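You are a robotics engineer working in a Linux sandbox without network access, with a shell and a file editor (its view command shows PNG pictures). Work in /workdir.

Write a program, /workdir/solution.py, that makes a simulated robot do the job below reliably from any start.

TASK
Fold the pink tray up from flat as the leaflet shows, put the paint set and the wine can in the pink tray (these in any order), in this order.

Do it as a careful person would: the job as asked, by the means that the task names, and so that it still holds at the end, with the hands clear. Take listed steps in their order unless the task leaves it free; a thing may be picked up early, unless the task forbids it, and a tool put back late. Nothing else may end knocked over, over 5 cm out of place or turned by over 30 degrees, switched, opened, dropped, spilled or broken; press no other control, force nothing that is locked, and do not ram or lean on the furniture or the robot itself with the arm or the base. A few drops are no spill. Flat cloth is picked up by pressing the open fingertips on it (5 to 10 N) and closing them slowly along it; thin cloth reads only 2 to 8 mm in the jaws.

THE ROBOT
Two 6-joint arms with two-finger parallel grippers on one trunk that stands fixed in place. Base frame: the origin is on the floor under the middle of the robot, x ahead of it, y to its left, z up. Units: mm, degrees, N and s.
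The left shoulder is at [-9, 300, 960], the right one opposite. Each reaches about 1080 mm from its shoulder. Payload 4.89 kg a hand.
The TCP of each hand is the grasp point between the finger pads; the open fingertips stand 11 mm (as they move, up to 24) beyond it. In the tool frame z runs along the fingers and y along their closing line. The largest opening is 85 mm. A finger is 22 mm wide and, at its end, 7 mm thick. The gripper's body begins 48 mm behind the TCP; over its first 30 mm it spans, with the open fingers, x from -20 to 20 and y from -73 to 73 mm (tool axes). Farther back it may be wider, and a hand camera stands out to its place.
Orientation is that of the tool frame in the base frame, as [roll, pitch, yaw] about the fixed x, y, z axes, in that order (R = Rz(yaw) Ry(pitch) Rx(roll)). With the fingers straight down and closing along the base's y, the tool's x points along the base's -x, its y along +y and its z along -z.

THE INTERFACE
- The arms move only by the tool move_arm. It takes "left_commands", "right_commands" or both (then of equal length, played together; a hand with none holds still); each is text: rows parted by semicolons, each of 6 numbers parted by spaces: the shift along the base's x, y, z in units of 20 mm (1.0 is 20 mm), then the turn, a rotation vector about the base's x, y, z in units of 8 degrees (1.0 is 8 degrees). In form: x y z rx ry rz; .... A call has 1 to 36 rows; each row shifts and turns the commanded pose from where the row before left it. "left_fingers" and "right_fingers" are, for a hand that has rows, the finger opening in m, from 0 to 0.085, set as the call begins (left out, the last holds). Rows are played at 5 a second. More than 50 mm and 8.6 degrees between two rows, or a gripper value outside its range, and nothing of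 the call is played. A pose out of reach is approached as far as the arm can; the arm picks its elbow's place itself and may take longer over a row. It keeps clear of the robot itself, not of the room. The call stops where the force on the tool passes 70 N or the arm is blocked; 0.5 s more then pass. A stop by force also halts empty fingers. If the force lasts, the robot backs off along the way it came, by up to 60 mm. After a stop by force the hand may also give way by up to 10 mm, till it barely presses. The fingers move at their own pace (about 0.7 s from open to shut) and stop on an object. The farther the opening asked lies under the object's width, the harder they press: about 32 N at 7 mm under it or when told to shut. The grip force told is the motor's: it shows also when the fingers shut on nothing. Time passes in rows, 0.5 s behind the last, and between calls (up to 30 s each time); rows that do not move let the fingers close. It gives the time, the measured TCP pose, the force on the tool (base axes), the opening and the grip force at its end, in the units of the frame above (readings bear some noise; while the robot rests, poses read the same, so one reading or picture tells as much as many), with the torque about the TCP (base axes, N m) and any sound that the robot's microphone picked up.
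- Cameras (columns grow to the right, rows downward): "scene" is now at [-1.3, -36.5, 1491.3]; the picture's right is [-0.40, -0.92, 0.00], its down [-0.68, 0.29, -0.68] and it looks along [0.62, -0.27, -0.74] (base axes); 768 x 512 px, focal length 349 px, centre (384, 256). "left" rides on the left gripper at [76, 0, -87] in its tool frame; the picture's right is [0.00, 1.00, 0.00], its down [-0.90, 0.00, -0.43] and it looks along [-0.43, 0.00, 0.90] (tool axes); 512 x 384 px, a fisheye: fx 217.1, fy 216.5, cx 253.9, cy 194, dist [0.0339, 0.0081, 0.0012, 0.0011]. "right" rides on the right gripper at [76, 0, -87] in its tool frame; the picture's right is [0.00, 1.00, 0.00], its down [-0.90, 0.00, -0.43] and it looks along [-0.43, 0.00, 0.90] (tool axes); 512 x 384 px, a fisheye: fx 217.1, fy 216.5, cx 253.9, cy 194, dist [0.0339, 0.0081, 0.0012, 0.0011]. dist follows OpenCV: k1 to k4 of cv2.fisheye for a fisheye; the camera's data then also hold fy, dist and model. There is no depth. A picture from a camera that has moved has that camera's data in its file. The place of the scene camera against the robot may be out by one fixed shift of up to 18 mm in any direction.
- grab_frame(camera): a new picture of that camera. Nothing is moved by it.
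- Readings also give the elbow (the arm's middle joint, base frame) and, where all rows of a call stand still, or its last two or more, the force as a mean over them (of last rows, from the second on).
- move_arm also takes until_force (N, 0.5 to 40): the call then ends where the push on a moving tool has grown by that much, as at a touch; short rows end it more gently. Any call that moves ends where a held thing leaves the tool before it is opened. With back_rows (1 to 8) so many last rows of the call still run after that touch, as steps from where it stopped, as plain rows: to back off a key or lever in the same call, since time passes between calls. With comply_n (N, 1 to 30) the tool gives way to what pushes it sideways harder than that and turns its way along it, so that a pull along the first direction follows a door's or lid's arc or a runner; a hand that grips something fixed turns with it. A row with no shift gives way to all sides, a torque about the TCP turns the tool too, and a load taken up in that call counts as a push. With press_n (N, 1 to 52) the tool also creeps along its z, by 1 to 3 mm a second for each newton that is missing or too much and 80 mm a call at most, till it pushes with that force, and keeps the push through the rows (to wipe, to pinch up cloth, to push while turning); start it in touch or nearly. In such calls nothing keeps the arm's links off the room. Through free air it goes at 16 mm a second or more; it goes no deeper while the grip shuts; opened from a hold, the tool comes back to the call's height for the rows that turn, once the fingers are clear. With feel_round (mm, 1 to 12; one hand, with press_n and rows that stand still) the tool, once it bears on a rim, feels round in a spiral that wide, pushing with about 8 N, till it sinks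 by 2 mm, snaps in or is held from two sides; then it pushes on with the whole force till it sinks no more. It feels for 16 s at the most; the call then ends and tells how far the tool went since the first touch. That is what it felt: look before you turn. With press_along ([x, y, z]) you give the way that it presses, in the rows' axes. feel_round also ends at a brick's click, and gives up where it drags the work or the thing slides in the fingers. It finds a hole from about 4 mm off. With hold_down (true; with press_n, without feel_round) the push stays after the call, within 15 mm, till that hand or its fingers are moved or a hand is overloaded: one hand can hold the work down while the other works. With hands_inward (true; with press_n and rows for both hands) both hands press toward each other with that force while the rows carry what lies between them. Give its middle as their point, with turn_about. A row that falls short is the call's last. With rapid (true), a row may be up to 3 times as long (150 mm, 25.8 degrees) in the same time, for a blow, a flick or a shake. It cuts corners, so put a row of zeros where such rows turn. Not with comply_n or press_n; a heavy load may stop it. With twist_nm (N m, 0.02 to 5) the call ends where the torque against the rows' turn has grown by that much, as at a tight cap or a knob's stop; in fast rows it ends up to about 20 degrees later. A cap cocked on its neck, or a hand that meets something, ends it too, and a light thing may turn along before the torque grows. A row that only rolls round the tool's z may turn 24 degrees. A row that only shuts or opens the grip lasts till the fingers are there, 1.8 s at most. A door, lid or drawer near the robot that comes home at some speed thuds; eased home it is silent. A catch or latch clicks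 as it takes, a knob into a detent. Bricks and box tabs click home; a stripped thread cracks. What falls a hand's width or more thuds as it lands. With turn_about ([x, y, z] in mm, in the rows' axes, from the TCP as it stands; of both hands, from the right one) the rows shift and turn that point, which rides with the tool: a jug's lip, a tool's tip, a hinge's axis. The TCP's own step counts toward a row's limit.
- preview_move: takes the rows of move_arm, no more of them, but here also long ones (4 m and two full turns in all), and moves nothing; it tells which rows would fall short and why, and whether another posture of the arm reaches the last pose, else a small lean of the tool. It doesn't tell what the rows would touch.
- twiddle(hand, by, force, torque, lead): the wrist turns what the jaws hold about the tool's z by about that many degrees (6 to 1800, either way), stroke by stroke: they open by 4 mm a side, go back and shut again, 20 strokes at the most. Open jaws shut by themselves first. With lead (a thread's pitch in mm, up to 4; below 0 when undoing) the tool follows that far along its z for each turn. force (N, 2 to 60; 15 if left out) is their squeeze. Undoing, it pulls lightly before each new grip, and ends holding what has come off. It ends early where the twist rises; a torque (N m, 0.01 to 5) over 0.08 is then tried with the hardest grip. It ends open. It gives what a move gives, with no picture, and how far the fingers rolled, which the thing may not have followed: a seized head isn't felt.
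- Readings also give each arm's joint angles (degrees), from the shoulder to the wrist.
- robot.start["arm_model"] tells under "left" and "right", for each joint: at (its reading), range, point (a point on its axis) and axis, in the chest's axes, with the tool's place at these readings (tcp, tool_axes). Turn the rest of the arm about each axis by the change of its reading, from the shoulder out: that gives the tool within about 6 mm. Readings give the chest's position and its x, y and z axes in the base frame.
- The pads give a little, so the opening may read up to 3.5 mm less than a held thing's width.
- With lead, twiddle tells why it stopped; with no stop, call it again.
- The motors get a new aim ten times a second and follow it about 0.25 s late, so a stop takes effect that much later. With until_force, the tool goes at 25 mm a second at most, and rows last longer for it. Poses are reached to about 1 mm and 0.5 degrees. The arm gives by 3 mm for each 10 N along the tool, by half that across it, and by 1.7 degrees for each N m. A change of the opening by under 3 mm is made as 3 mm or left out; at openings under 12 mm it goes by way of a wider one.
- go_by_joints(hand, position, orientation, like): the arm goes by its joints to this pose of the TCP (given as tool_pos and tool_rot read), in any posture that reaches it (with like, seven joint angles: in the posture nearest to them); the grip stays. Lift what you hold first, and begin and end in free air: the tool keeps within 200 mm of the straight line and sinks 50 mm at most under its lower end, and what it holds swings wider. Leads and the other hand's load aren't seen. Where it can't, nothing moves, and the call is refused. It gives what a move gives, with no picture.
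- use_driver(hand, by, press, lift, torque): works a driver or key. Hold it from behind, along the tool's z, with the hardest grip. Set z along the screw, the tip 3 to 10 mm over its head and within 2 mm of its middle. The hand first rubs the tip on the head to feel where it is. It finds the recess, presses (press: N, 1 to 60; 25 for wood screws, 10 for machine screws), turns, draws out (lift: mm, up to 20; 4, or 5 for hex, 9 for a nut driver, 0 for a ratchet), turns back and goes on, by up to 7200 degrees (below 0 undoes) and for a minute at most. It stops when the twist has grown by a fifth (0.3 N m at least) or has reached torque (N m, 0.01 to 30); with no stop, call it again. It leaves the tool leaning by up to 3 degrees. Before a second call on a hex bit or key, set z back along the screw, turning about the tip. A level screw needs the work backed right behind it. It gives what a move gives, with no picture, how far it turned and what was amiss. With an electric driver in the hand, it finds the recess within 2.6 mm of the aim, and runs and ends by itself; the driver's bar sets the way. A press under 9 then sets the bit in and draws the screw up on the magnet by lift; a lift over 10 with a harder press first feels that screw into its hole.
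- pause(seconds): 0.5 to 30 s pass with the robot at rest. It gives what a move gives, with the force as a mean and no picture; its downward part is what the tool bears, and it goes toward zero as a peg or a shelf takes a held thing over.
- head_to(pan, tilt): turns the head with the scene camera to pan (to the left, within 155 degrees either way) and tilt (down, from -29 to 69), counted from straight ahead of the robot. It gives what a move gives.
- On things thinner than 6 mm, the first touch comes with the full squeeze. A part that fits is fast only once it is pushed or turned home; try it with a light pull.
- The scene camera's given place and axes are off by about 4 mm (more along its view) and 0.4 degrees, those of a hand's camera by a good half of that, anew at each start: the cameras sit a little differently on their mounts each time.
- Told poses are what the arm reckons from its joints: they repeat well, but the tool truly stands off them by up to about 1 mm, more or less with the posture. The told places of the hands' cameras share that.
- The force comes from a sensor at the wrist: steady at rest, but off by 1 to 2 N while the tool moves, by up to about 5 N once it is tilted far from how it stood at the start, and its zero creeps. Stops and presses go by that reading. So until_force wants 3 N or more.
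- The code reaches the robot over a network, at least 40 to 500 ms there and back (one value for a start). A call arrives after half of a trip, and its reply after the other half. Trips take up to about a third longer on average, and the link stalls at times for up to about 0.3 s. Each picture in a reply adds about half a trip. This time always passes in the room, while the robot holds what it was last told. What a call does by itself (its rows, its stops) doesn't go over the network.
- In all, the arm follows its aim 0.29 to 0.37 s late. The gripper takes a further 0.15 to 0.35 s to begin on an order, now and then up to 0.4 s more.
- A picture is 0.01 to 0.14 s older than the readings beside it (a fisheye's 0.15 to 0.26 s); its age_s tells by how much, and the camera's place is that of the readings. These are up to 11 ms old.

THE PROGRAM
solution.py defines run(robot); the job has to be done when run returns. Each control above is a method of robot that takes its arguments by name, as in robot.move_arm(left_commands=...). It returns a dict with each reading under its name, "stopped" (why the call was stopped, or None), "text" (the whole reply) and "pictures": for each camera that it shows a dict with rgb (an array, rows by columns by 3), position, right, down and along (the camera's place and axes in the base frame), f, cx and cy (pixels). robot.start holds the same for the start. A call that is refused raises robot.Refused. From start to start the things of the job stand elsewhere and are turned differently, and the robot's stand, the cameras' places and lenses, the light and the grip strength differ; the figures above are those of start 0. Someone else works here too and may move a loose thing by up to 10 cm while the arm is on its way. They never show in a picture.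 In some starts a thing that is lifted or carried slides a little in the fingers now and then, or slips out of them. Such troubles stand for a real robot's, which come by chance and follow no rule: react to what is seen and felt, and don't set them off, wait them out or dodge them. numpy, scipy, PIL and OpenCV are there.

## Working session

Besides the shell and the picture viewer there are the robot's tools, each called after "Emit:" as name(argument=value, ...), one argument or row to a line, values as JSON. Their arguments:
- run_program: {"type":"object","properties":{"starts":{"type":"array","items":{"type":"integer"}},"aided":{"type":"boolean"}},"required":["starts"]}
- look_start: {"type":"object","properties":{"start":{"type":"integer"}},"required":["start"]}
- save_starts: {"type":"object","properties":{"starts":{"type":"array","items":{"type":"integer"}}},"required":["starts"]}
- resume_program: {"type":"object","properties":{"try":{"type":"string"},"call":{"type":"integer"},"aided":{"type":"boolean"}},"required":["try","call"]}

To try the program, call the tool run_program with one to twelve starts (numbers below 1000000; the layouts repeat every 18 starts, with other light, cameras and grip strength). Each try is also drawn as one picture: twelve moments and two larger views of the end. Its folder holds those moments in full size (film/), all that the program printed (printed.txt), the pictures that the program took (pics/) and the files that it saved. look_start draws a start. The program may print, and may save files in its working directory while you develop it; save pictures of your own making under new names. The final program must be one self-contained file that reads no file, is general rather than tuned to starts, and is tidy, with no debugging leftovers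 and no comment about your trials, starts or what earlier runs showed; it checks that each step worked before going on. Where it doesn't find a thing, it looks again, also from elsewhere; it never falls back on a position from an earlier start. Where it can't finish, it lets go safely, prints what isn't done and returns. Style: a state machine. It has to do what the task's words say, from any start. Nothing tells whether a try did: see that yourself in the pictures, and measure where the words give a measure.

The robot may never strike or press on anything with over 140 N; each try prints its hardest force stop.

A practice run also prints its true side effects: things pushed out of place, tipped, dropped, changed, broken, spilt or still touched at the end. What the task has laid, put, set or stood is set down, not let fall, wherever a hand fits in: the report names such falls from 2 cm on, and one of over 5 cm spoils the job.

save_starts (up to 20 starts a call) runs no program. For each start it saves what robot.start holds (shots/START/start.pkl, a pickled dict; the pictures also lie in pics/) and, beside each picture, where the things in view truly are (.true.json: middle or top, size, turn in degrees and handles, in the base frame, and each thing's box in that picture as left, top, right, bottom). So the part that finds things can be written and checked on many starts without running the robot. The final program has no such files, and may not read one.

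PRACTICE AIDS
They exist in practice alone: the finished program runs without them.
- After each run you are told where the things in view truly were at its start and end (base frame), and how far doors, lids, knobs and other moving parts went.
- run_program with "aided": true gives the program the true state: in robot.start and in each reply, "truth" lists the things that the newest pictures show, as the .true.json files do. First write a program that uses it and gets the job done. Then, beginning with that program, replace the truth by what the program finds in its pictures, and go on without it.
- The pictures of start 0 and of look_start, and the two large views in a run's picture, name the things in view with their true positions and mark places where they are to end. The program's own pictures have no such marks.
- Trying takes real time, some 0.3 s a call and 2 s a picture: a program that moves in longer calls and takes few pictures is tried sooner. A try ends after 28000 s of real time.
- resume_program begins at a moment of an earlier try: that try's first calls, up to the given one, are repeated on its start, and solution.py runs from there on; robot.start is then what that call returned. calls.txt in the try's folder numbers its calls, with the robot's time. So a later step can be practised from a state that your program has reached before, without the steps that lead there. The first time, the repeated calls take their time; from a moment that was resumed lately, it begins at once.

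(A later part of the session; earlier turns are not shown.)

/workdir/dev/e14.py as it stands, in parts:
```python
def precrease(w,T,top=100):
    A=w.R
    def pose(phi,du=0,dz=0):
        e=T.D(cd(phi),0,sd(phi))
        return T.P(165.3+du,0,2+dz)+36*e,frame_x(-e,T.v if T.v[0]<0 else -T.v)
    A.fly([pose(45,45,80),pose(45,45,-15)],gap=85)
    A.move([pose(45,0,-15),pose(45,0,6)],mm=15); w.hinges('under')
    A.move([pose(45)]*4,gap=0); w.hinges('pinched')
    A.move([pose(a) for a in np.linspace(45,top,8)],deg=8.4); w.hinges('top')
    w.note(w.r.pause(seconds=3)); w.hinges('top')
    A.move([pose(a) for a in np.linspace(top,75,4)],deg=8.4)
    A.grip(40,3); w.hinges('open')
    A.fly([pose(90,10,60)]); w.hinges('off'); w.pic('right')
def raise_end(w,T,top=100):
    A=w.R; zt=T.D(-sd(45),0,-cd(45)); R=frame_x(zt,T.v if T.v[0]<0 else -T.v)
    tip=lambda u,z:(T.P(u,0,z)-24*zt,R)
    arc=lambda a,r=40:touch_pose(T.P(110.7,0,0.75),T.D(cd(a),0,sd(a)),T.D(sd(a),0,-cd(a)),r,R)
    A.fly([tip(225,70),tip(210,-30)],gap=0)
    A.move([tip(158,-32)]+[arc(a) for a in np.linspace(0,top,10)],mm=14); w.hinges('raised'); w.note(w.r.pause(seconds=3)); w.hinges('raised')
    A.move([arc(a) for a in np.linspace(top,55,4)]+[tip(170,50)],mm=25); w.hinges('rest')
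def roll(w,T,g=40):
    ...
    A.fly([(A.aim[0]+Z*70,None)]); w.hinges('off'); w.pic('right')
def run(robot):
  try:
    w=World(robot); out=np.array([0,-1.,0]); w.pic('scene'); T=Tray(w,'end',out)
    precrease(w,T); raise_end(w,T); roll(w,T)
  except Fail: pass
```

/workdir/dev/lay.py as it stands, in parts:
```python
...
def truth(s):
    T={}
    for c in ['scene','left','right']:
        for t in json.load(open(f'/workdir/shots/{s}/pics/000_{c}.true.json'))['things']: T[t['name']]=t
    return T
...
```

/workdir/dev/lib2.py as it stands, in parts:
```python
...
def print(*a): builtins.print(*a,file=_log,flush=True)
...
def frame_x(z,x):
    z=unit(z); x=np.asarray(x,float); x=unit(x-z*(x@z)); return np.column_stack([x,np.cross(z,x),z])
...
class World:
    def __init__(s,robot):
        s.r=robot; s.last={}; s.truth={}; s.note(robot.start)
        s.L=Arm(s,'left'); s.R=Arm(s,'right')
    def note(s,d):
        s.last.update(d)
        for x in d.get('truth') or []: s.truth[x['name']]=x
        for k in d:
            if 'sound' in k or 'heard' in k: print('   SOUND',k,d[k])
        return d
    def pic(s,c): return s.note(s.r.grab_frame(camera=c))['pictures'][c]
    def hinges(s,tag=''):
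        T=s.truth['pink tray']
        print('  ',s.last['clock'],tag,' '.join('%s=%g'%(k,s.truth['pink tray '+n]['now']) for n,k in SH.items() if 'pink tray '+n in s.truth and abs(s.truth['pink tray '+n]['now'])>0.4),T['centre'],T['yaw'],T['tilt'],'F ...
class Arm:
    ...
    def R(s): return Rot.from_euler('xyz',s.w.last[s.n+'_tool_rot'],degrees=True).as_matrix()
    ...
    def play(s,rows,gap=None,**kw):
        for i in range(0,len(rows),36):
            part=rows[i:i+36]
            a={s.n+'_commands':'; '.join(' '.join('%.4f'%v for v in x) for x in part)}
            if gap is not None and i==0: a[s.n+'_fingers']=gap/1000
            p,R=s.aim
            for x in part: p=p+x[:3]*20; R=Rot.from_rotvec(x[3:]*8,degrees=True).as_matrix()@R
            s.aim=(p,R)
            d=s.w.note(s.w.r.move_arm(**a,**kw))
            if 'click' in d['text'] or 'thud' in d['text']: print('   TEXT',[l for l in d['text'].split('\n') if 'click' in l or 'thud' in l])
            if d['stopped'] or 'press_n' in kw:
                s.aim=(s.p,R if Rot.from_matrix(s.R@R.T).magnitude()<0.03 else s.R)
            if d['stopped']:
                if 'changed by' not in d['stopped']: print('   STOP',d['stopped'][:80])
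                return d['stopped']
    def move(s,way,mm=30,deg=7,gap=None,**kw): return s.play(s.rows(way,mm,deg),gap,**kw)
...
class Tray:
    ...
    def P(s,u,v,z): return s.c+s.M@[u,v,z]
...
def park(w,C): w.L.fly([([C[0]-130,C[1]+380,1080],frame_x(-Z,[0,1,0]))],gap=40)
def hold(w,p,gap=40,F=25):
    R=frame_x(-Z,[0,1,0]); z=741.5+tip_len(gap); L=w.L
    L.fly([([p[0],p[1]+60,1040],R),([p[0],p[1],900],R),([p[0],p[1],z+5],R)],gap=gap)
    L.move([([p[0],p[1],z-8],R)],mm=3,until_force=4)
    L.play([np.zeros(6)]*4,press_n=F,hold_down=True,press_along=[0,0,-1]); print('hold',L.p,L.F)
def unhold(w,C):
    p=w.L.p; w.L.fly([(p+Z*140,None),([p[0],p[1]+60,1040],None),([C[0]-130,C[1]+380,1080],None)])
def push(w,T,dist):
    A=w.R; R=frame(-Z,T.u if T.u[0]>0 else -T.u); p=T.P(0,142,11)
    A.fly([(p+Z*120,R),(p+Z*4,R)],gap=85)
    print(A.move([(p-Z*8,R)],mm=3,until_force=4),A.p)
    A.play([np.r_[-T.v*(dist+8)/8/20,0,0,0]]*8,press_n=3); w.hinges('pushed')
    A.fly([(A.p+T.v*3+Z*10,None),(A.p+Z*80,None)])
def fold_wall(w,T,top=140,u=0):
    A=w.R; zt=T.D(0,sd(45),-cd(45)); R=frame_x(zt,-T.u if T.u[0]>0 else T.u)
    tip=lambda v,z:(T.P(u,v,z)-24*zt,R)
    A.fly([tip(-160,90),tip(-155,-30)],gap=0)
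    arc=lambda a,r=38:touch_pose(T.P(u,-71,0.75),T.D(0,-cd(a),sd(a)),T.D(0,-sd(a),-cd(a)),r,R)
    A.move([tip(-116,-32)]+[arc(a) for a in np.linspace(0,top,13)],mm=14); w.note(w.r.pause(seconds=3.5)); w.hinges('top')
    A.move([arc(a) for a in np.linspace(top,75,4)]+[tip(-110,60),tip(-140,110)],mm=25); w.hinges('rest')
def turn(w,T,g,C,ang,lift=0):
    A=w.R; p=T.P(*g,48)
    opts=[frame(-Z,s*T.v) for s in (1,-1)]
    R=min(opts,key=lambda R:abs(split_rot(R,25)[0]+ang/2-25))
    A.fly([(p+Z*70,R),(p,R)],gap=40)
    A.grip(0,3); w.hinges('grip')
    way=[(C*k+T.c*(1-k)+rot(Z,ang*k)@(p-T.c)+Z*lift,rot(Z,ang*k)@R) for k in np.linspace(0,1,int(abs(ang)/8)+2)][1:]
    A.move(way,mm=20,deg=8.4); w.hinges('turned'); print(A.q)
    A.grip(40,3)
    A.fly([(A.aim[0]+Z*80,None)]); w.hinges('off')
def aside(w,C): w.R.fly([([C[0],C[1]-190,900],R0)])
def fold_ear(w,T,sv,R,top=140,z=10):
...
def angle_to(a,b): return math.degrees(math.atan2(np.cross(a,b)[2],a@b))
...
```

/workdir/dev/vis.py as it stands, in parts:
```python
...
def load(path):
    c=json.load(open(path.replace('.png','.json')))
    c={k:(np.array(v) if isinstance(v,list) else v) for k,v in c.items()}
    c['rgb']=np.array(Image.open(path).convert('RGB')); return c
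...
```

Emit:
resume_program(
  try="018_start23",
  call=74,
  aided=true,
)

```text
start 23: the program ran to its end; ended at 240 s after 32 calls; force stops 0; side effects: kit tray is still touched; picture: runs/020_start23/film.png
truly, at the start (base frame, mm): pink tray middle [637.0, 0.0, 741.0], turned -177.0 degrees; paint set middle [333.0, -28.0, 758.0], turned -162.0 degrees; pink tray inside top [637.0, -4.0, 742.0], turned -177.0 degrees; wine can middle [1004.0, -59.0, 787.0], turned -161.0 degrees; leaflet middle [612.0, 318.0, 873.0], turned -2.0 degrees; pink tray front wall middle [631.0, 97.0, 741.0], turned to -0.0 degrees (shut 90.0, open 0.0); pink tray right front ear middle [491.0, 87.0, 741.0], turned to -0.0 degrees (shut 90.0, open 0.0); pink tray left front ear middle [771.0, 104.0, 741.0], turned to -0.0 degrees (shut 90.0, open 0.0); pink tray back wall middle [643.0, -96.0, 741.0], turned to -0.0 degrees (shut 90.0, open 0.0); pink tray right back ear middle [503.0, -103.0, 741.0], turned to -0.0 degrees (shut 90.0, open 0.0); pink tray right outer wall middle [500.0, -8.0, 741.0], turned to 0.0 degrees (shut 90.0, open 0.0); pink tray right wall top middle [472.0, -10.0, 741.0], turned to -0.0 degrees (shut 90.0, open 0.0); pink tray left outer wall middle [774.0, 9.0, 741.0], turned to 0.0 degrees (shut 90.0, open 0.0); pink tray left back ear middle [783.0, -86.0, 741.0], turned to -0.0 degrees (shut 90.0, open 0.0); pink tray right inner wall middle [444.0, -11.0, 741.0], turned to -0.0 degrees (shut 90.0, open 0.0); pink tray left wall top middle [802.0, 10.0, 741.0], turned to -0.0 degrees (shut 90.0, open 0.0)
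truly, at the end (base frame, mm): pink tray middle [663.0, -81.0, 741.0], turned -89.0 degrees; paint set middle [333.0, -28.0, 758.0], turned -162.0 degrees; pink tray inside top [667.0, -81.0, 742.0], turned -89.0 degrees; wine can middle [1004.0, -59.0, 787.0], turned -161.0 degrees; pink tray right inner wall middle [664.0, -214.0, 809.0], turned to 60.6 degrees (shut 90.0, open 0.0); pink tray left back ear middle [706.0, 29.0, 771.0], turned to 87.7 degrees (shut 90.0, open 0.0); pink tray left front ear middle [618.0, 31.0, 771.0], turned to 83.2 degrees (shut 90.0, open 0.0); pink tray front wall middle [587.0, -81.0, 767.0], turned to 79.5 degrees (shut 90.0, open 0.0); pink tray right front ear middle [620.0, -192.0, 771.0], turned to 86.1 degrees (shut 90.0, open 0.0); pink tray right outer wall middle [664.0, -207.0, 762.0], turned to 53.0 degrees (shut 90.0, open 0.0); pink tray back wall middle [739.0, -80.0, 767.0], turned to 80.0 degrees (shut 90.0, open 0.0); pink tray right back ear middle [708.0, -191.0, 771.0], turned to 85.0 degrees (shut 90.0, open 0.0); pink tray left outer wall middle [662.0, 56.0, 741.0], turned to 0.0 degrees (shut 90.0, open 0.0); pink tray left wall top middle [662.0, 85.0, 741.0], turned to 0.0 degrees (shut 90.0, open 0.0); pink tray left inner wall middle [662.0, 113.0, 741.0], turned to 0.0 degrees (shut 90.0, open 0.0); leaflet middle [612.0, 318.0, 873.0], turned -2.0 degrees
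truly, parts that move: pink tray front wall turns from 90 (shut) to 0 (open) degrees: -0 at the start, -0 to 80.9 on the way, 79.5 at the end; pink tray right front ear turns from 90 (shut) to 0 (open) degrees: -0 at the start, -0 to 121.5 on the way, 86.1 at the end; pink tray left front ear turns from 90 (shut) to 0 (open) degrees: -0 at the start, -0 to 83.3 on the way, 83.2 at the end; pink tray back wall turns from 90 (shut) to 0 (open) degrees: -0 at the start, -0 to 80.9 on the way, 80 at the end; pink tray right back ear turns from 90 (shut) to 0 (open) degrees: -0 at the start, -0 to 121.8 on the way, 85 at the end; pink tray right outer wall turns from 90 (shut) to 0 (open) degrees: 0 at the start, -0.1 to 96.8 on the way, 53 at the end; pink tray right wall top turns from 90 (shut) to 0 (open) degrees: -0 at the start, -0 to 14.9 on the way, 3.6 at the end; pink tray left outer wall turns from 90 (shut) to 0 (open) degrees: 0 at the start, 0 to 0 on the way, 0 at the end
```

```bash
cd /workdir; cat $(ls -d runs/*|tail -1)/log.txt | sed 's/LFe=[0-9.]* LBe=[0-9.]* //'
```

```text
   180.8 under Fw=79.5 Bw=80 RFe=86.1 RBe=85 Ro=0.5 [662.0, -80.0, 741.0] -90.0 0 F [-0.6  0.5  0.7] gap 85.3
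   182.9 pinched Fw=79.5 Bw=80 RFe=86.1 RBe=84.9 Ro=2.8 Rt=14.9 Ri=27 [662.0, -80.0, 741.0] -90.0 0 F [-1.8  2.8  0.7] gap 2.0
   185.3 top Fw=79.5 Bw=79.9 RFe=86.1 RBe=84.9 Ro=5 Rt=14.8 Ri=80.8 [662.0, -80.0, 741.0] -90.0 0 F [-1.9 -5.4  0.8] gap 2.0
   189.0 top Fw=79.5 Bw=79.9 RFe=86.1 RBe=84.9 Ro=5.2 Rt=13.5 Ri=81.8 [662.0, -80.0, 741.0] -90.0 0 F [-1.4 -4.1  0.5] gap 2.0
   192.6 open Fw=79.5 Bw=79.9 RFe=86.1 RBe=84.9 Ro=1.9 Rt=4 Ri=48.4 [662.0, -80.0, 741.0] -90.0 0 F [-0.5  0.5  0.1] gap 40.1
   193.7 off Fw=79.5 Bw=79.9 RFe=86.1 RBe=84.9 Rt=3.1 Ri=44.7 [662.0, -80.0, 741.0] -90.0 0 F [-0.7  0.  -0.3] gap 40.1
   200.6 raised Fw=78.6 Bw=78.7 RFe=121.5 RBe=121.8 Ro=96.6 Rt=3.1 Ri=43.9 [662.0, -80.0, 741.0] -90.0 0 F [-0.4 -3.5  1.7] gap 0.0
   204.3 raised Fw=77.9 Bw=78.1 RFe=121 RBe=121.3 Ro=96.8 Rt=3.1 Ri=43.9 [663.0, -80.0, 741.0] -90.0 0 F [-0.4 -2.7  1.4] gap 0.0
   207.2 rest Fw=77.3 Bw=77.4 RFe=86.1 RBe=85 Ro=52.7 Rt=3.1 Ri=43.9 [663.0, -80.0, 741.0] -90.0 0 F [-0.5  0.2  1.2] gap 0.0
   211.9 (68, 60) Fw=77.3 Bw=77.4 RFe=86.1 RBe=85 Ro=71.6 Rt=4.7 Ri=52.3 [663.0, -80.0, 741.0] -90.0 0 F [-0.2 -0.8  0.7] gap 40.1
   213.5 (78, 72) Fw=77.3 Bw=77.4 RFe=87.6 RBe=87.6 Ro=82.2 Rt=6.6 Ri=60.5 [663.0, -80.0, 741.0] -90.0 0 F [ 0.  -0.6  1.3] gap 40.1
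   214.9 (86, 88) Fw=77.3 Bw=77.4 RFe=92.5 RBe=92.5 Ro=91 Rt=10.8 Ri=76.6 [663.0, -80.0, 741.0] -90.0 0 F [ 0.1 -0.4  2.2] gap 40.1
   216.5 (79, 50) Fw=77.5 Bw=77.5 RFe=92.9 RBe=93.3 Ro=89.8 Rt=9.1 Ri=85.1 [663.0, -80.0, 741.0] -90.0 0 F [-1.1  1.4  8.8] gap 41.5
   218.5 (81, 40) Fw=78.5 Bw=78.5 RFe=88.8 RBe=88.8 Ro=86.8 Rt=8.9 Ri=93.6 [663.0, -80.0, 741.0] -90.0 0 F [-0.1  7.1  9.2] gap 43.5
   219.9 (85, 30) Fw=79 Bw=79 RFe=88.7 RBe=88.7 Ro=86.3 Rt=10.2 Ri=94.4 [663.0, -80.0, 741.0] -90.0 0 F [0.8 5.7 6.9] gap 44.9
   221.6 g22 Fw=79.3 Bw=79.3 RFe=89.4 RBe=89.4 Ro=88.6 Rt=5.4 Ri=104 [663.0, -80.0, 741.0] -90.0 0 F [-4.5 -0.7 12.1] gap 34.0
   223.1 mid Fw=80 Bw=80 RFe=88.9 RBe=88.9 Ro=86.4 Rt=6.7 Ri=103.2 [663.0, -81.0, 741.0] -89.0 0 F [-2.8  4.3 16.2] gap 34.7
   230.0 pinch Fw=80.8 Bw=80.8 RFe=88.8 RBe=88.8 Ro=85.8 Rt=8.3 Ri=104.2 [663.0, -81.0, 741.0] -89.0 0 F [-1.4  2.6 13.7] gap 35.4
   237.5 open Fw=80.9 Bw=80.9 RFe=88.8 RBe=88.8 Ro=85.7 Rt=8.2 Ri=104.4 [663.0, -81.0, 741.0] -89.0 0 F [-0.1 -2.2  0.9] gap 35.4
   STOP stopped in row 1 (right hand): the held thing left the tool; the commanded pose 
   239.5 off Fw=79.5 Bw=80 RFe=86.1 RBe=85 Ro=64.1 Rt=3.8 Ri=64.1 [663.0, -81.0, 741.0] -89.0 0 F [-0.2 -0.1 -0.3] gap 35.7
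```

Emit:
save_starts(
  starts=[23,41,59],
)

```text
shots/23: start.pkl, pics/000_scene.true.json, pics/000_right.true.json, pics/000_left.true.json
shots/41: start.pkl, pics/000_scene.true.json, pics/000_right.true.json, pics/000_left.true.json
shots/59: start.pkl, pics/000_scene.true.json, pics/000_right.true.json, pics/000_left.true.json
```

```bash
cd /workdir; python -c "
import pickle
for s in [5,23,41,59]:
    d=pickle.load(open(f'shots/{s}/start.pkl','rb')); print(s,d['pictures']['scene']['position'],d['left_tool_pos'],d['pictures']['scene']['f'])
print(d.keys())"
```

```text
5 [  -2.1  -14.7 1482.2] [544.9, 237.0, 1016.4] 357.6
23 [ 1.1000e+00 -7.4000e+00  1.4848e+03] [605.0, 214.7, 1019.0] 376.5
41 [ 5.000e-01 -6.000e+00  1.484e+03] [543.1, 265.4, 996.2] 299.1
59 [-1.3000e+00 -1.3100e+01  1.4828e+03] [551.7, 259.1, 986.7] 359.1
dict_keys(['stopped', 'text', 'clock', 'left_tool_pos', 'left_tool_rot', 'left_ft_force', 'left_moment', 'left_finger_gap', 'left_finger_force', 'left_joint angles', 'left_elbow', 'right_tool_pos', 'right_tool_rot', 'right_ft_force', 'right_moment', 'right_finger_gap', 'right_finger_force', 'right_joint angles', 'right_elbow', 'chest position', 'chest axes', 'head pan, tilt', 'pictures', 'arm_model'])
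```

```bash
cd /workdir/dev; python - <<'EOF'
s=open('e14.py').read()
s=s[:s.index('def run')]
s=s.replace("def precrease(w,T,top=100):","def precrease(w,T,top=100,wig=0):")
s=s.replace("    w.note(w.r.pause(seconds=3)); w.hinges('top')\n","""    if wig:
        A.move([pose(top,-wig,2)],mm=2); w.hinges('wig')
    w.note(w.r.pause(seconds=3)); w.hinges('top')
""").replace("A.move([pose(a) for a in np.linspace(top,75,4)],deg=8.4)","A.move([pose(a,-wig*.6) for a in np.linspace(top,75,4)],deg=8.4)")
s=s.replace("; w.pic('right')","")
open('ends.py','w').write(s)
open('e15.py','w').write('''
def run(robot):
  try:
    w=World(robot); out=np.array([0,-1.,0]); t0=time.time()
    top,wig={357.6:(153,0),376.5:(160,0),299.1:(160,5),359.1:(167,5)}[robot.start['pictures']['scene']['f']]; print(top,wig)
    C=np.array([660,-80,740.])
    park(w,C)
    push(w,Tray(w,'wall',out),75)
    aside(w,C); w.pic('scene'); T=Tray(w,'wall',out)
    hold(w,T.P(0,15,0)); fold_wall(w,T,top); unhold(w,C)
    T=Tray(w,'wall',out)
    turn(w,T,(0,-71),C,angle_to(T.v,-out)+180)
    aside(w,C); w.pic('scene'); T=Tray(w,'wall',out)
    hold(w,T.P(0,15,0)); fold_wall(w,T,top); unhold(w,C)
    T=Tray(w,'wall',out)
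    turn(w,T,(0,-71),C,90)
    aside(w,C); w.pic('scene'); T=Tray(w,'end',out)
    hold(w,T.P(-45,0,0))
    for sv in (1,-1): fold_ear(w,T,sv,frame_x(-Z,out),137)
    aside(w,C); w.pic('right'); T=Tray(w,'end',out)
    precrease(w,T,100,wig); raise_end(w,T); roll(w,T)
    print('real',time.time()-t0,w.last['clock'])
  except Fail: pass
''')
s=open('lib2.py').read()
s=s.replace("np.linspace(top,75,4)]+[tip(-110,60)","np.linspace(top,85,5)]+[tip(-110,60)")
s=s.replace("        print('  ',s.last['clock'],tag,","        print('  ',int(s.last['clock']),tag,").replace(",T['centre'],T['yaw'],T['tilt'],'F',s.R.F,'gap',s.R.gap)",",'%d %d %d'%(*T['centre'][:2],T['yaw']),'F',*s.R.F,'g',s.R.gap)")
s=s.replace("abs(s.truth['pink tray '+n]['now'])>0.4)","abs(s.truth['pink tray '+n]['now']-s.seen.get(n,0))>0.5 and not s.seen.update({n:s.truth['pink tray '+n]['now']}))").replace("s.r=robot; s.last={};","s.r=robot; s.seen={}; s.last={};")
s=s.replace("if 'changed by' not in d['stopped']:","if 'changed by' not in d['stopped'] and 'held thing' not in d['stopped']:").replace("; print(A.q)","").replace("; print('hold',L.p,L.F)","").replace("print(A.move([(p-Z*8,R)],mm=3,until_force=4),A.p)","A.move([(p-Z*8,R)],mm=3,until_force=4)")
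open('lib2.py','w').write(s)
EOF
cat lib2.py ends.py e15.py > ../solution.py
```

```text
(no output)
```

Emit:
run_program(
  starts=[5,23,41,59],
  aided=true,
)

```text
start 5: the program ran to its end; ended at 189 s after 78 calls; force stops 0; side effects: kit tray is still touched; picture: runs/022_start5/film.png
truly, at the start (base frame, mm): pink tray middle [637.0, 0.0, 741.0], turned -177.0 degrees; paint set middle [333.0, -28.0, 758.0], turned -162.0 degrees; pink tray inside top [637.0, -4.0, 742.0], turned -177.0 degrees; wine can middle [1004.0, -59.0, 787.0], turned -161.0 degrees; leaflet middle [612.0, 318.0, 873.0], turned -2.0 degrees; pink tray right front ear middle [491.0, 87.0, 741.0], turned to -0.0 degrees (shut 90.0, open 0.0); pink tray front wall middle [631.0, 97.0, 741.0], turned to -0.0 degrees (shut 90.0, open 0.0); pink tray back wall middle [643.0, -96.0, 741.0], turned to -0.0 degrees (shut 90.0, open 0.0); pink tray right outer wall middle [500.0, -8.0, 741.0], turned to 0.0 degrees (shut 90.0, open 0.0); pink tray right wall top middle [472.0, -10.0, 741.0], turned to -0.0 degrees (shut 90.0, open 0.0); pink tray right back ear middle [503.0, -103.0, 741.0], turned to -0.0 degrees (shut 90.0, open 0.0); pink tray left front ear middle [771.0, 104.0, 741.0], turned to -0.0 degrees (shut 90.0, open 0.0); pink tray right inner wall middle [444.0, -11.0, 741.0], turned to -0.0 degrees (shut 90.0, open 0.0); pink tray left back ear middle [783.0, -86.0, 741.0], turned to -0.0 degrees (shut 90.0, open 0.0); pink tray left outer wall middle [774.0, 9.0, 741.0], turned to 0.0 degrees (shut 90.0, open 0.0); pink tray left wall top middle [802.0, 10.0, 741.0], turned to -0.0 degrees (shut 90.0, open 0.0)
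truly, at the end (base frame, mm): pink tray middle [663.0, -80.0, 741.0], turned 91.0 degrees; paint set middle [333.0, -28.0, 758.0], turned -162.0 degrees; pink tray inside top [659.0, -80.0, 742.0], turned 91.0 degrees; pink tray left inner wall middle [664.0, -200.0, 799.0], turned to 74.1 degrees (shut 90.0, open 0.0); pink tray back wall middle [589.0, -81.0, 767.0], turned to 83.8 degrees (shut 90.0, open 0.0); pink tray left outer wall middle [665.0, -207.0, 762.0], turned to 53.6 degrees (shut 90.0, open 0.0); pink tray front wall middle [737.0, -79.0, 767.0], turned to 83.8 degrees (shut 90.0, open 0.0); pink tray left back ear middle [622.0, -192.0, 769.0], turned to 84.7 degrees (shut 90.0, open 0.0); pink tray left front ear middle [707.0, -192.0, 769.0], turned to 83.6 degrees (shut 90.0, open 0.0); pink tray right outer wall middle [661.0, 57.0, 741.0], turned to 0.2 degrees (shut 90.0, open 0.0); pink tray right wall top middle [661.0, 85.0, 741.0], turned to -0.0 degrees (shut 90.0, open 0.0); pink tray right back ear middle [583.0, 59.0, 765.0], turned to -8.9 degrees (shut 90.0, open 0.0); pink tray right front ear middle [739.0, 61.0, 765.0], turned to -7.9 degrees (shut 90.0, open 0.0); pink tray right inner wall middle [661.0, 113.0, 741.0], turned to -0.0 degrees (shut 90.0, open 0.0); leaflet middle [612.0, 318.0, 873.0], turned -2.0 degrees
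truly, parts that move: pink tray right front ear turns from 90 (shut) to 0 (open) degrees: -0 at the start, -22.5 to 0.1 on the way, -7.9 at the end; pink tray front wall turns from 90 (shut) to 0 (open) degrees: -0 at the start, -0.1 to 147.2 on the way, 83.8 at the end; pink tray back wall turns from 90 (shut) to 0 (open) degrees: -0 at the start, -0 to 147.7 on the way, 83.8 at the end; pink tray right outer wall turns from 90 (shut) to 0 (open) degrees: 0 at the start, 0 to 0.3 on the way, 0.2 at the end; pink tray right wall top turns from 90 (shut) to 0 (open) degrees: -0 at the start, -0 to -0 on the way, -0 at the end; pink tray right back ear turns from 90 (shut) to 0 (open) degrees: -0 at the start, -24 to -0 on the way, -8.9 at the end; pink tray left front ear turns from 90 (shut) to 0 (open) degrees: -0 at the start, -22.5 to 142.9 on the way, 83.6 at the end; pink tray right inner wall turns from 90 (shut) to 0 (open) degrees: -0 at the start, -0 to -0 on the way, -0 at the end

start 23: the program ran to its end; ended at 172 s after 78 calls; force stops 0; side effects: kit tray is still touched; picture: runs/022_start23/film.png
truly, at the start (base frame, mm): pink tray middle [637.0, 0.0, 741.0], turned -177.0 degrees; paint set middle [333.0, -28.0, 758.0], turned -162.0 degrees; pink tray inside top [637.0, -4.0, 742.0], turned -177.0 degrees; wine can middle [1004.0, -59.0, 787.0], turned -161.0 degrees; leaflet middle [612.0, 318.0, 873.0], turned -2.0 degrees; pink tray front wall middle [631.0, 97.0, 741.0], turned to -0.0 degrees (shut 90.0, open 0.0); pink tray right front ear middle [491.0, 87.0, 741.0], turned to -0.0 degrees (shut 90.0, open 0.0); pink tray left front ear middle [771.0, 104.0, 741.0], turned to -0.0 degrees (shut 90.0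, open 0.0); pink tray back wall middle [643.0, -96.0, 741.0], turned to -0.0 degrees (shut 90.0, open 0.0); pink tray right back ear middle [503.0, -103.0, 741.0], turned to -0.0 degrees (shut 90.0, open 0.0); pink tray right outer wall middle [500.0, -8.0, 741.0], turned to 0.0 degrees (shut 90.0, open 0.0); pink tray right wall top middle [472.0, -10.0, 741.0], turned to -0.0 degrees (shut 90.0, open 0.0); pink tray left outer wall middle [774.0, 9.0, 741.0], turned to 0.0 degrees (shut 90.0, open 0.0); pink tray left back ear middle [783.0, -86.0, 741.0], turned to -0.0 degrees (shut 90.0, open 0.0); pink tray right inner wall middle [444.0, -11.0, 741.0], turned to -0.0 degrees (shut 90.0, open 0.0); pink tray left wall top middle [802.0, 10.0, 741.0], turned to -0.0 degrees (shut 90.0, open 0.0)
truly, at the end (base frame, mm): pink tray middle [663.0, -79.0, 741.0], turned 90.0 degrees; paint set middle [333.0, -28.0, 758.0], turned -162.0 degrees; pink tray inside top [659.0, -79.0, 742.0], turned 90.0 degrees; wine can middle [1004.0, -59.0, 787.0], turned -161.0 degrees; pink tray left inner wall middle [664.0, -199.0, 800.0], turned to 72.4 degrees (shut 90.0, open 0.0); pink tray left wall top middle [664.0, -221.0, 785.0], turned to 25.1 degrees (shut 90.0, open 0.0); pink tray back wall middle [589.0, -80.0, 767.0], turned to 83.8 degrees (shut 90.0, open 0.0); pink tray front wall middle [737.0, -79.0, 767.0], turned to 83.8 degrees (shut 90.0, open 0.0); pink tray right outer wall middle [662.0, 58.0, 741.0], turned to 0.5 degrees (shut 90.0, open 0.0); pink tray left back ear middle [621.0, -190.0, 769.0], turned to 86.5 degrees (shut 90.0, open 0.0); pink tray left outer wall middle [664.0, -206.0, 762.0], turned to 53.9 degrees (shut 90.0, open 0.0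); pink tray left front ear middle [706.0, -191.0, 769.0], turned to 83.7 degrees (shut 90.0, open 0.0); pink tray right wall top middle [662.0, 86.0, 741.0], turned to -0.0 degrees (shut 90.0, open 0.0); pink tray right back ear middle [578.0, 59.0, 764.0], turned to -19.2 degrees (shut 90.0, open 0.0); pink tray right front ear middle [747.0, 59.0, 764.0], turned to -21.3 degrees (shut 90.0, open 0.0); pink tray right inner wall middle [662.0, 114.0, 742.0], turned to -0.0 degrees (shut 90.0, open 0.0)
truly, parts that move: pink tray front wall turns from 90 (shut) to 0 (open) degrees: -0 at the start, -0.1 to 154.7 on the way, 83.8 at the end; pink tray right front ear turns from 90 (shut) to 0 (open) degrees: -0 at the start, -48.1 to -0 on the way, -21.3 at the end; pink tray left front ear turns from 90 (shut) to 0 (open) degrees: -0 at the start, -48.1 to 143.2 on the way, 83.7 at the end; pink tray back wall turns from 90 (shut) to 0 (open) degrees: -0 at the start, -0 to 153.8 on the way, 83.8 at the end; pink tray right back ear turns from 90 (shut) to 0 (open) degrees: -0 at the start, -44.4 to -0 on the way, -19.2 at the end; pink tray right outer wall turns from 90 (shut) to 0 (open) degrees: 0 at the start, 0 to 0.6 on the way, 0.5 at the end; pink tray right wall top turns from 90 (shut) to 0 (open) degrees: -0 at the start, -0 to -0 on the way, -0 at the end; pink tray left outer wall turns from 90 (shut) to 0 (open) degrees: 0 at the start, -2 to 97.9 on the way, 53.9 at the end

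start 41: the program ran to its end; ended at 176 s after 79 calls; force stops 0; side effects: kit tray is still touched; picture: runs/022_start41/film.png
truly, at the start (base frame, mm): pink tray middle [637.0, 0.0, 741.0], turned -177.0 degrees; paint set middle [333.0, -28.0, 758.0], turned -162.0 degrees; pink tray inside top [637.0, -4.0, 742.0], turned -177.0 degrees; wine can middle [1004.0, -59.0, 787.0], turned -161.0 degrees; leaflet middle [612.0, 318.0, 873.0], turned -2.0 degrees; pink tray right front ear middle [491.0, 87.0, 741.0], turned to -0.0 degrees (shut 90.0, open 0.0); pink tray front wall middle [631.0, 97.0, 741.0], turned to -0.0 degrees (shut 90.0, open 0.0); pink tray right outer wall middle [500.0, -8.0, 741.0], turned to 0.0 degrees (shut 90.0, open 0.0); pink tray left front ear middle [771.0, 104.0, 741.0], turned to -0.0 degrees (shut 90.0, open 0.0); pink tray right wall top middle [472.0, -10.0, 741.0], turned to -0.0 degrees (shut 90.0, open 0.0); pink tray right inner wall middle [444.0, -11.0, 741.0], turned to -0.0 degrees (shut 90.0, open 0.0); pink tray back wall middle [643.0, -96.0, 741.0], turned to -0.0 degrees (shut 90.0, open 0.0); pink tray left back ear middle [783.0, -86.0, 741.0], turned to -0.0 degrees (shut 90.0, open 0.0); pink tray left outer wall middle [774.0, 9.0, 741.0], turned to 0.0 degrees (shut 90.0, open 0.0); pink tray right back ear middle [503.0, -103.0, 741.0], turned to -0.0 degrees (shut 90.0, open 0.0); pink tray left wall top middle [802.0, 10.0, 741.0], turned to -0.0 degrees (shut 90.0, open 0.0)
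truly, at the end (base frame, mm): pink tray middle [662.0, -81.0, 741.0], turned 90.0 degrees; paint set middle [333.0, -28.0, 758.0], turned -162.0 degrees; pink tray inside top [658.0, -81.0, 742.0], turned 90.0 degrees; wine can middle [1004.0, -59.0, 787.0], turned -161.0 degrees; pink tray left inner wall middle [662.0, -203.0, 800.0], turned to 72.1 degrees (shut 90.0, open 0.0); pink tray back wall middle [588.0, -81.0, 767.0], turned to 83.8 degrees (shut 90.0, open 0.0); pink tray left outer wall middle [662.0, -208.0, 762.0], turned to 52.4 degrees (shut 90.0, open 0.0); pink tray front wall middle [736.0, -81.0, 767.0], turned to 83.8 degrees (shut 90.0, open 0.0); pink tray left back ear middle [620.0, -193.0, 769.0], turned to 84.4 degrees (shut 90.0, open 0.0); pink tray left front ear middle [705.0, -193.0, 769.0], turned to 83.4 degrees (shut 90.0, open 0.0); pink tray right outer wall middle [661.0, 56.0, 741.0], turned to 0.1 degrees (shut 90.0, open 0.0); pink tray right wall top middle [661.0, 84.0, 741.0], turned to 0.0 degrees (shut 90.0, open 0.0); pink tray right back ear middle [579.0, 57.0, 764.0], turned to -16.6 degrees (shut 90.0, open 0.0); pink tray right front ear middle [743.0, 58.0, 765.0], turned to -14.9 degrees (shut 90.0, open 0.0); pink tray right inner wall middle [661.0, 112.0, 741.0], turned to 0.0 degrees (shut 90.0, open 0.0); leaflet middle [612.0, 318.0, 873.0], turned -2.0 degrees
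truly, parts that move: pink tray right front ear turns from 90 (shut) to 0 (open) degrees: -0 at the start, -35.6 to 0.1 on the way, -14.9 at the end; pink tray front wall turns from 90 (shut) to 0 (open) degrees: -0 at the start, -0.1 to 151.9 on the way, 83.8 at the end; pink tray right outer wall turns from 90 (shut) to 0 (open) degrees: 0 at the start, 0 to 0.2 on the way, 0.1 at the end; pink tray left front ear turns from 90 (shut) to 0 (open) degrees: -0 at the start, -35.6 to 143.8 on the way, 83.4 at the end; pink tray right wall top turns from 90 (shut) to 0 (open) degrees: -0 at the start, -0 to -0 on the way, 0 at the end; pink tray right inner wall turns from 90 (shut) to 0 (open) degrees: -0 at the start, -0 to -0 on the way, 0 at the end; pink tray back wall turns from 90 (shut) to 0 (open) degrees: -0 at the start, -0 to 152.8 on the way, 83.8 at the end; pink tray left back ear turns from 90 (shut) to 0 (open) degrees: -0 at the start, -39.8 to 146.5 on the way, 84.4 at the end

start 59: the program ran to its end; ended at 100 s after 43 calls; force stops 1, the hardest at 70 N; side effects: kit tray is still touched; kit tray left front ear is still touched; picture: runs/022_start59/film.png
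truly, at the start (base frame, mm): pink tray middle [637.0, 0.0, 741.0], turned -177.0 degrees; paint set middle [333.0, -28.0, 758.0], turned -162.0 degrees; pink tray inside top [637.0, -4.0, 742.0], turned -177.0 degrees; wine can middle [1004.0, -59.0, 787.0], turned -161.0 degrees; leaflet middle [612.0, 318.0, 873.0], turned -2.0 degrees; pink tray front wall middle [631.0, 97.0, 741.0], turned to -0.0 degrees (shut 90.0, open 0.0); pink tray right front ear middle [491.0, 87.0, 741.0], turned to -0.0 degrees (shut 90.0, open 0.0); pink tray right back ear middle [503.0, -103.0, 741.0], turned to -0.0 degrees (shut 90.0, open 0.0); pink tray back wall middle [643.0, -96.0, 741.0], turned to -0.0 degrees (shut 90.0, open 0.0); pink tray left front ear middle [771.0, 104.0, 741.0], turned to -0.0 degrees (shut 90.0, open 0.0); pink tray right outer wall middle [500.0, -8.0, 741.0], turned to 0.0 degrees (shut 90.0, open 0.0); pink tray right wall top middle [472.0, -10.0, 741.0], turned to -0.0 degrees (shut 90.0, open 0.0); pink tray right inner wall middle [444.0, -11.0, 741.0], turned to -0.0 degrees (shut 90.0, open 0.0); pink tray left back ear middle [783.0, -86.0, 741.0], turned to -0.0 degrees (shut 90.0, open 0.0); pink tray left outer wall middle [774.0, 9.0, 741.0], turned to 0.0 degrees (shut 90.0, open 0.0); pink tray left wall top middle [802.0, 10.0, 741.0], turned to -0.0 degrees (shut 90.0, open 0.0)
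truly, at the end (base frame, mm): pink tray middle [660.0, -81.0, 742.0], turned 89.0 degrees; paint set middle [333.0, -28.0, 758.0], turned -162.0 degrees; pink tray inside top [656.0, -81.0, 743.0], turned 89.0 degrees; wine can middle [1004.0, -59.0, 787.0], turned -161.0 degrees; pink tray left front ear middle [750.0, -218.0, 762.0], turned to -30.2 degrees (shut 90.0, open 0.0); pink tray back wall middle [589.0, -80.0, 768.0], turned to 90.0 degrees (shut 90.0, open 0.0); pink tray front wall middle [736.0, -82.0, 767.0], turned to 79.8 degrees (shut 90.0, open 0.0); pink tray right outer wall middle [662.0, 56.0, 743.0], turned to 0.1 degrees (shut 90.0, open 0.0); pink tray right wall top middle [663.0, 85.0, 743.0], turned to 0.0 degrees (shut 90.0, open 0.0); pink tray left outer wall middle [658.0, -218.0, 740.0], turned to 0.0 degrees (shut 90.0, open 0.0); pink tray right back ear middle [573.0, 55.0, 768.0], turned to -35.1 degrees (shut 90.0, open 0.0); pink tray left wall top middle [658.0, -246.0, 740.0], turned to 0.0 degrees (shut 90.0, open 0.0); pink tray right front ear middle [754.0, 53.0, 764.0], turned to -31.2 degrees (shut 90.0, open 0.0); pink tray left inner wall middle [658.0, -274.0, 740.0], turned to 0.0 degrees (shut 90.0, open 0.0); pink tray right inner wall middle [663.0, 113.0, 744.0], turned to 0.0 degrees (shut 90.0, open 0.0); pink tray left back ear middle [569.0, -214.0, 765.0], turned to -35.3 degrees (shut 90.0, open 0.0)
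truly, parts that move: pink tray front wall turns from 90 (shut) to 0 (open) degrees: -0 at the start, -0.1 to 160.2 on the way, 79.8 at the end; pink tray right front ear turns from 90 (shut) to 0 (open) degrees: -0 at the start, -68.6 to 0.1 on the way, -31.2 at the end; pink tray right back ear turns from 90 (shut) to 0 (open) degrees: -0 at the start, -70.5 to -0 on the way, -35.1 at the end; pink tray back wall turns from 90 (shut) to 0 (open) degrees: -0 at the start, -0 to 160.8 on the way, 90 at the end; pink tray left front ear turns from 90 (shut) to 0 (open) degrees: -0 at the start, -68.6 to 0.1 on the way, -30.2 at the end; pink tray right outer wall turns from 90 (shut) to 0 (open) degrees: 0 at the start, 0 to 0.3 on the way, 0.1 at the end; pink tray right wall top turns from 90 (shut) to 0 (open) degrees: -0 at the start, -0 to -0 on the way, 0 at the end; pink tray right inner wall turns from 90 (shut) to 0 (open) degrees: -0 at the start, -0 to -0 on the way, 0 at the end
```

```bash
cd /workdir; for d in $(ls -d runs/*|tail -4); do echo $d; cat $d/log.txt | grep -v -E "pushed|grip|turned|under"; done
```

```text
runs/022_start23
160 0
   31 top Bw=153.8 RBe=-44.4 LBe=-44.4 640 -75 -177 F -0.6 -7.1 6.2 g 0.0
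   34 rest Bw=87.8 RBe=-19.4 LBe=-19.4 640 -75 -177 F -0.4 0.4 0.1 g 0.0
   51 off Bw=87.8 660 -80 0 F -0.5 -0.1 -0.2 g 40.1
   71 top Fw=154.7 RFe=-48.1 LFe=-48.1 660 -80 0 F -1.3 -6.7 6.7 g 0.0
   74 rest Fw=88.2 RFe=-21.5 LFe=-21.5 660 -80 0 F -0.7 0.2 0.5 g 0.0
   87 off Fw=88.2 660 -80 90 F -0.4 0.0 0.0 g 40.1
   107 top Fw=91.9 LFe=142.6 Lo=-2 661 -80 90 F -0.6 -0.4 1.3 g 0.0
   110 rest Fw=88.6 LFe=82 661 -80 90 F -0.1 -0.4 0.7 g 0.0
   119 top Bw=92.3 LBe=150 662 -80 90 F 0.3 -0.4 2.0 g 0.0
   121 rest Bw=87.8 LBe=86.5 662 -80 90 F -0.6 -0.2 0.1 g 0.0
   129 pinched Lo=3.8 Lt=14.7 Li=26.2 662 -80 90 F 0.9 2.5 1.2 g 2.0
   132 top Lo=5.5 Li=80.1 662 -80 90 F -1.9 -8.2 1.2 g 2.0
   135 top Lt=13.8 Li=80.8 662 -80 90 F 0.0 -6.6 0.9 g 2.0
   139 open Lo=2 Lt=4.2 Li=48.1 662 -80 90 F -1.0 0.6 0.4 g 40.1
   140 off Lo=-0.1 Lt=3.2 Li=44.1 662 -80 90 F -0.9 0.0 -0.6 g 40.1
   146 raised Fw=81.4 Bw=80.6 LFe=135.4 LBe=132.3 Lo=97.6 Li=43.3 662 -80 90 F -1.2 -4.2 0.4 g 0.0
   150 raised LFe=136 LBe=133.1 662 -80 90 F -0.7 -3.8 0.3 g 0.0
   152 rest LFe=81.9 LBe=86.5 Lo=53.4 663 -80 90 F -0.6 0.6 0.4 g 0.0
   156 (68, 60) LFe=86.3 Lo=72.6 Lt=4.9 Li=51.7 663 -80 90 F -0.8 -1.2 0.4 g 40.1
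   157 (78, 72) LFe=88.4 LBe=88.3 Lo=83.4 Lt=7.1 Li=60.9 663 -80 90 F 0.2 -0.5 1.5 g 40.1
   159 (86, 88) LFe=93.6 LBe=93.3 Lo=91 Lt=12.2 Li=77.9 663 -80 90 F -0.6 -0.9 2.6 g 40.1
   160 (79, 50) LFe=91.6 LBe=91.5 Lt=12.8 Li=95.7 663 -80 90 F -0.9 -0.4 1.8 g 40.1
   162 (81, 40) LFe=90.4 LBe=90.6 Lo=90.4 Li=111.5 663 -80 90 F -0.2 0.5 2.1 g 40.1
   163 (85, 30) Bw=81.2 LFe=89.8 LBe=89.6 Lt=18.6 Li=118.8 663 -80 90 F -0.8 1.1 4.9 g 40.5
   165 g22 Fw=82.3 Bw=82.1 Lo=89.8 Lt=30.1 Li=120.6 663 -80 90 F -1.4 4.2 3.7 g 22.8
   166 mid Lt=34.7 Li=119.1 663 -80 90 F 0.3 2.3 1.2 g 22.4
   168 pinch Fw=83.6 Bw=83.5 Lo=90.5 Lt=52.3 Li=127 663 -79 90 F -1.4 -13.3 1.3 g 6.1
   170 open Lo=89.6 Lt=41.6 Li=119.9 663 -79 90 F -0.1 1.0 0.9 g 24.8
   172 off LFe=83.7 LBe=86.5 Lo=53.9 Lt=25.1 Li=72.4 663 -79 90 F -0.2 0.2 0.7 g 24.8
real 285.14874053001404 172.1
runs/022_start41
160 5
   30 top Bw=152.8 RBe=-39.8 LBe=-39.8 641 -76 -177 F -2.2 -5.2 7.3 g 0.0
   32 rest Bw=87.2 RBe=-16.6 LBe=-16.6 641 -76 -177 F -1.2 1.6 0.0 g 0.0
   51 off Bw=87.3 661 -81 0 F -0.7 0.3 -0.8 g 40.0
   72 top Fw=151.9 RFe=-35.6 LFe=-35.6 661 -81 0 F -3.9 -5.3 7.7 g 0.0
   75 rest Fw=86.8 RFe=-15 LFe=-15 661 -81 0 F -2.2 1.2 0.8 g 0.0
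   90 off Fw=86.9 659 -80 90 F -0.6 -0.4 -0.3 g 40.0
   109 top Fw=90.7 LFe=143.3 Lo=-1.6 660 -80 90 F -0.7 -0.8 0.8 g 0.0
   112 rest Fw=87.2 LFe=82.5 660 -80 90 F -0.7 0.3 -0.5 g 0.0
   120 top Bw=90.9 LBe=146.5 660 -80 90 F 0.0 -0.6 1.2 g 0.0
   123 rest Bw=87.3 LBe=84.4 660 -81 90 F -0.9 0.0 -0.7 g 0.0
   131 pinched Lo=3.5 Lt=15.1 Li=25.8 661 -81 90 F -0.4 3.7 1.4 g 2.0
   133 top Lo=5.3 Li=80 661 -81 90 F -1.7 -5.6 1.1 g 2.0
   135 wig Lo=7.7 Li=79.1 661 -80 90 F -2.4 -14.4 2.2 g 2.0
   138 top Li=78.2 661 -80 90 F -1.6 -12.6 1.6 g 2.0
   142 open Lo=2.2 Lt=4.8 Li=47.5 661 -80 90 F -0.8 -0.3 0.5 g 40.0
   144 off Lo=-0.1 Lt=3.7 Li=43.2 661 -80 90 F -0.8 0.7 -0.5 g 40.0
   149 raised Fw=81.5 Bw=81.6 LFe=124 LBe=124.4 Lo=95.3 Li=42.4 661 -80 90 F -3.1 -3.4 0.7 g 0.0
   153 raised  661 -80 90 F -1.3 -2.9 0.9 g 0.0
   155 rest Fw=80.5 Bw=80.7 LFe=82.4 LBe=84.3 Lo=51.9 661 -80 90 F -1.7 0.8 0.2 g 0.0
   159 (68, 60) LFe=85.8 LBe=85.8 Lo=71.5 Lt=5.7 Li=51.9 662 -80 90 F -0.7 -0.4 0.0 g 40.0
   160 (78, 72) LFe=88 LBe=88 Lo=82 Lt=7.7 Li=60.5 662 -80 90 F -0.4 0.1 0.8 g 40.0
   162 (86, 88) LFe=90.7 LBe=90.7 Lo=90.6 Lt=11.6 Li=76.2 662 -80 90 F -0.9 -0.4 2.1 g 40.0
   164 (79, 50) LFe=93.3 LBe=93.5 Lt=13.7 Li=93 662 -80 90 F -1.4 -0.1 1.7 g 40.0
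   165 (81, 40) LFe=90.7 LBe=90.7 Lt=13 Li=110.2 662 -80 90 F -0.7 -0.1 1.6 g 40.0
   166 (85, 30) LFe=89.6 LBe=89.6 Lo=89.8 Lt=20 Li=116.4 662 -80 90 F 0.7 2.2 6.5 g 40.5
   168 g22 Fw=82 Bw=82 Lt=32 Li=117.9 662 -81 90 F -1.9 4.2 5.3 g 23.2
   170 mid Fw=83 Bw=83 Lt=44.6 Li=119.9 662 -81 90 F -0.4 3.7 3.2 g 22.8
   172 pinch Fw=83.6 Bw=83.6 Lo=90.5 Lt=52.8 Li=126.6 662 -81 90 F -0.8 -2.0 0.6 g 6.4
   174 open Lo=89.8 Lt=43.1 Li=121.1 662 -81 90 F -0.7 1.4 0.6 g 25.2
   175 off LFe=83.4 LBe=84.4 Lo=52.4 Lt=24.4 Li=72.2 662 -81 90 F -0.8 1.0 0.1 g 25.2
real 286.39558815956116 175.4
runs/022_start5
153 0
   32 top Bw=147.7 RBe=-24 LBe=-24 640 -76 -177 F 0.0 -6.7 7.7 g 0.0
   35 rest Bw=84.9 RBe=-9 LBe=-9 640 -76 -177 F 0.3 0.0 2.8 g 0.0
   54 off Bw=85 660 -81 0 F -0.2 0.0 0.3 g 40.0
   76 top Fw=147.2 RFe=-22.5 LFe=-22.5 660 -81 0 F -0.2 -5.5 8.6 g 0.0
   79 rest Fw=84.6 RFe=-8 LFe=-8 660 -81 0 F 0.9 0.1 3.4 g 0.0
   95 off Fw=84.7 661 -80 90 F -0.1 0.4 -0.4 g 40.0
   117 top Fw=91.8 LFe=142.7 661 -80 90 F -0.6 -0.8 2.1 g 0.0
   119 rest Fw=84.9 LFe=83.1 661 -80 91 F 0.2 -0.2 0.4 g 0.0
   128 top Bw=90.9 LBe=146.5 Lo=-1.4 662 -80 91 F 0.0 -0.9 1.2 g 0.0
   131 rest Bw=84.6 LBe=84.7 662 -80 91 F -0.2 -0.3 -0.1 g 0.0
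   140 pinched Lo=3.2 Lt=14.2 Li=26.8 662 -80 91 F 3.1 3.9 3.9 g 2.1
   142 top Lo=4.3 Li=81.6 662 -80 90 F 0.0 -4.4 -0.1 g 2.1
   146 top Lt=12.9 Li=82.7 662 -80 91 F -0.7 -4.2 0.3 g 2.1
   150 open Lo=1.7 Lt=3.5 Li=48.2 662 -80 91 F 0.4 0.2 1.5 g 40.0
   152 off Lo=0 Lt=2.8 Li=45.3 662 -80 91 F -0.3 0.0 -0.1 g 40.0
   158 raised Fw=79.4 Bw=79.6 LFe=125 LBe=125.4 Lo=96.9 Li=44.5 663 -80 91 F 0.4 -3.7 3.2 g 0.0
   162 raised  663 -80 91 F 1.4 -2.9 3.4 g 0.0
   164 rest Fw=78.5 Bw=78.7 LFe=83.1 LBe=84.7 Lo=53 663 -80 91 F 1.3 0.6 3.1 g 0.0
   168 (68, 60) LFe=85.2 Lo=71.6 Lt=4.4 Li=52.8 663 -80 91 F -0.4 -0.5 0.4 g 40.0
   170 (78, 72) LFe=87.8 LBe=87.8 Lo=82.1 Lt=6.5 Li=62.8 663 -80 91 F 0.1 -0.6 1.6 g 40.0
   171 (86, 88) LFe=94.6 LBe=94.7 Lo=91.3 Lt=10.7 Li=77.1 663 -80 91 F -0.5 -1.0 1.7 g 40.0
   173 (79, 50) LFe=98.9 LBe=99.6 Lo=92.1 Li=85.3 663 -80 91 F 1.0 2.0 8.0 g 41.6
   175 (81, 40) Fw=81 Bw=81 LFe=89.5 LBe=89.5 Lo=89.5 Li=116 663 -80 91 F 0.0 0.0 2.7 g 40.3
   177 (85, 30) Fw=81.6 Bw=81.6 Lt=16.5 Li=121.6 663 -80 91 F -0.3 1.1 3.8 g 40.3
   179 g22 Fw=82.4 Bw=82.4 Lt=29.9 663 -80 91 F -0.4 3.2 3.7 g 22.9
   180 mid Fw=83.3 Bw=83.3 Lo=90.4 Lt=40.4 Li=126.5 663 -80 91 F 0.8 1.6 1.5 g 22.4
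   184 pinch Lt=53 663 -80 91 F 1.2 0.5 -2.8 g 6.5
   187 open Lt=42.8 Li=122.2 663 -80 91 F 0.1 0.3 0.8 g 25.2
   188 off LFe=83.6 LBe=84.8 Lo=53.6 Lt=25.6 Li=74.2 663 -80 91 F 0.0 0.2 0.1 g 24.7
real 301.81060338020325 188.6
runs/022_start59
167 5
   30 top Bw=160.8 RBe=-70.5 LBe=-70.5 641 -75 -177 F -1.9 -7.4 5.7 g 0.0
   33 rest Bw=91.1 RBe=-35.4 LBe=-35.4 641 -75 -177 F -2.5 -2.8 -0.3 g 0.0
   49 off  661 -80 0 F 0.0 0.2 -0.8 g 40.0
   70 top Fw=160.2 RFe=-68.6 LFe=-68.6 661 -80 0 F -2.3 -8.9 4.9 g 0.0
   74 rest Fw=90.9 RFe=-34.3 LFe=-34.3 661 -80 0 F -2.3 -3.0 0.1 g 0.0
   89 off  660 -81 90 F 0.1 0.4 -0.7 g 40.0
   STOP stopped in row 8 (left hand): the force on the tool passed its limit at 70 N (th
FAIL right stopped in row 8 (left hand): the force on the tool passed its limit at 70 N (the readings are from after the stop); the commanded pose is now the measured one 0.0 0.4472134138610171 [ 762.8 -217.9  807. ] [  5.5  43.5   0.   80.6 124.4  90.  -84.7] clock: 100.1
left_tool_pos: [661.2, -35.4, 765.4]
left_tool_rot: [-179.9, -0.2, 89.7]
left_ft_force: [-1.7, 1.6, 5.3]
left_moment: [0.0, 0.02, -0.05]
left_finger_gap: 39.2
left_finger_force: 0.3
left_joint angles: [27.0, 49.7, 0.0, 75.8, 125.3, 90.1, -63.4]
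left_elbow: [346.2, 267.0, 1234.8]
right_t
```

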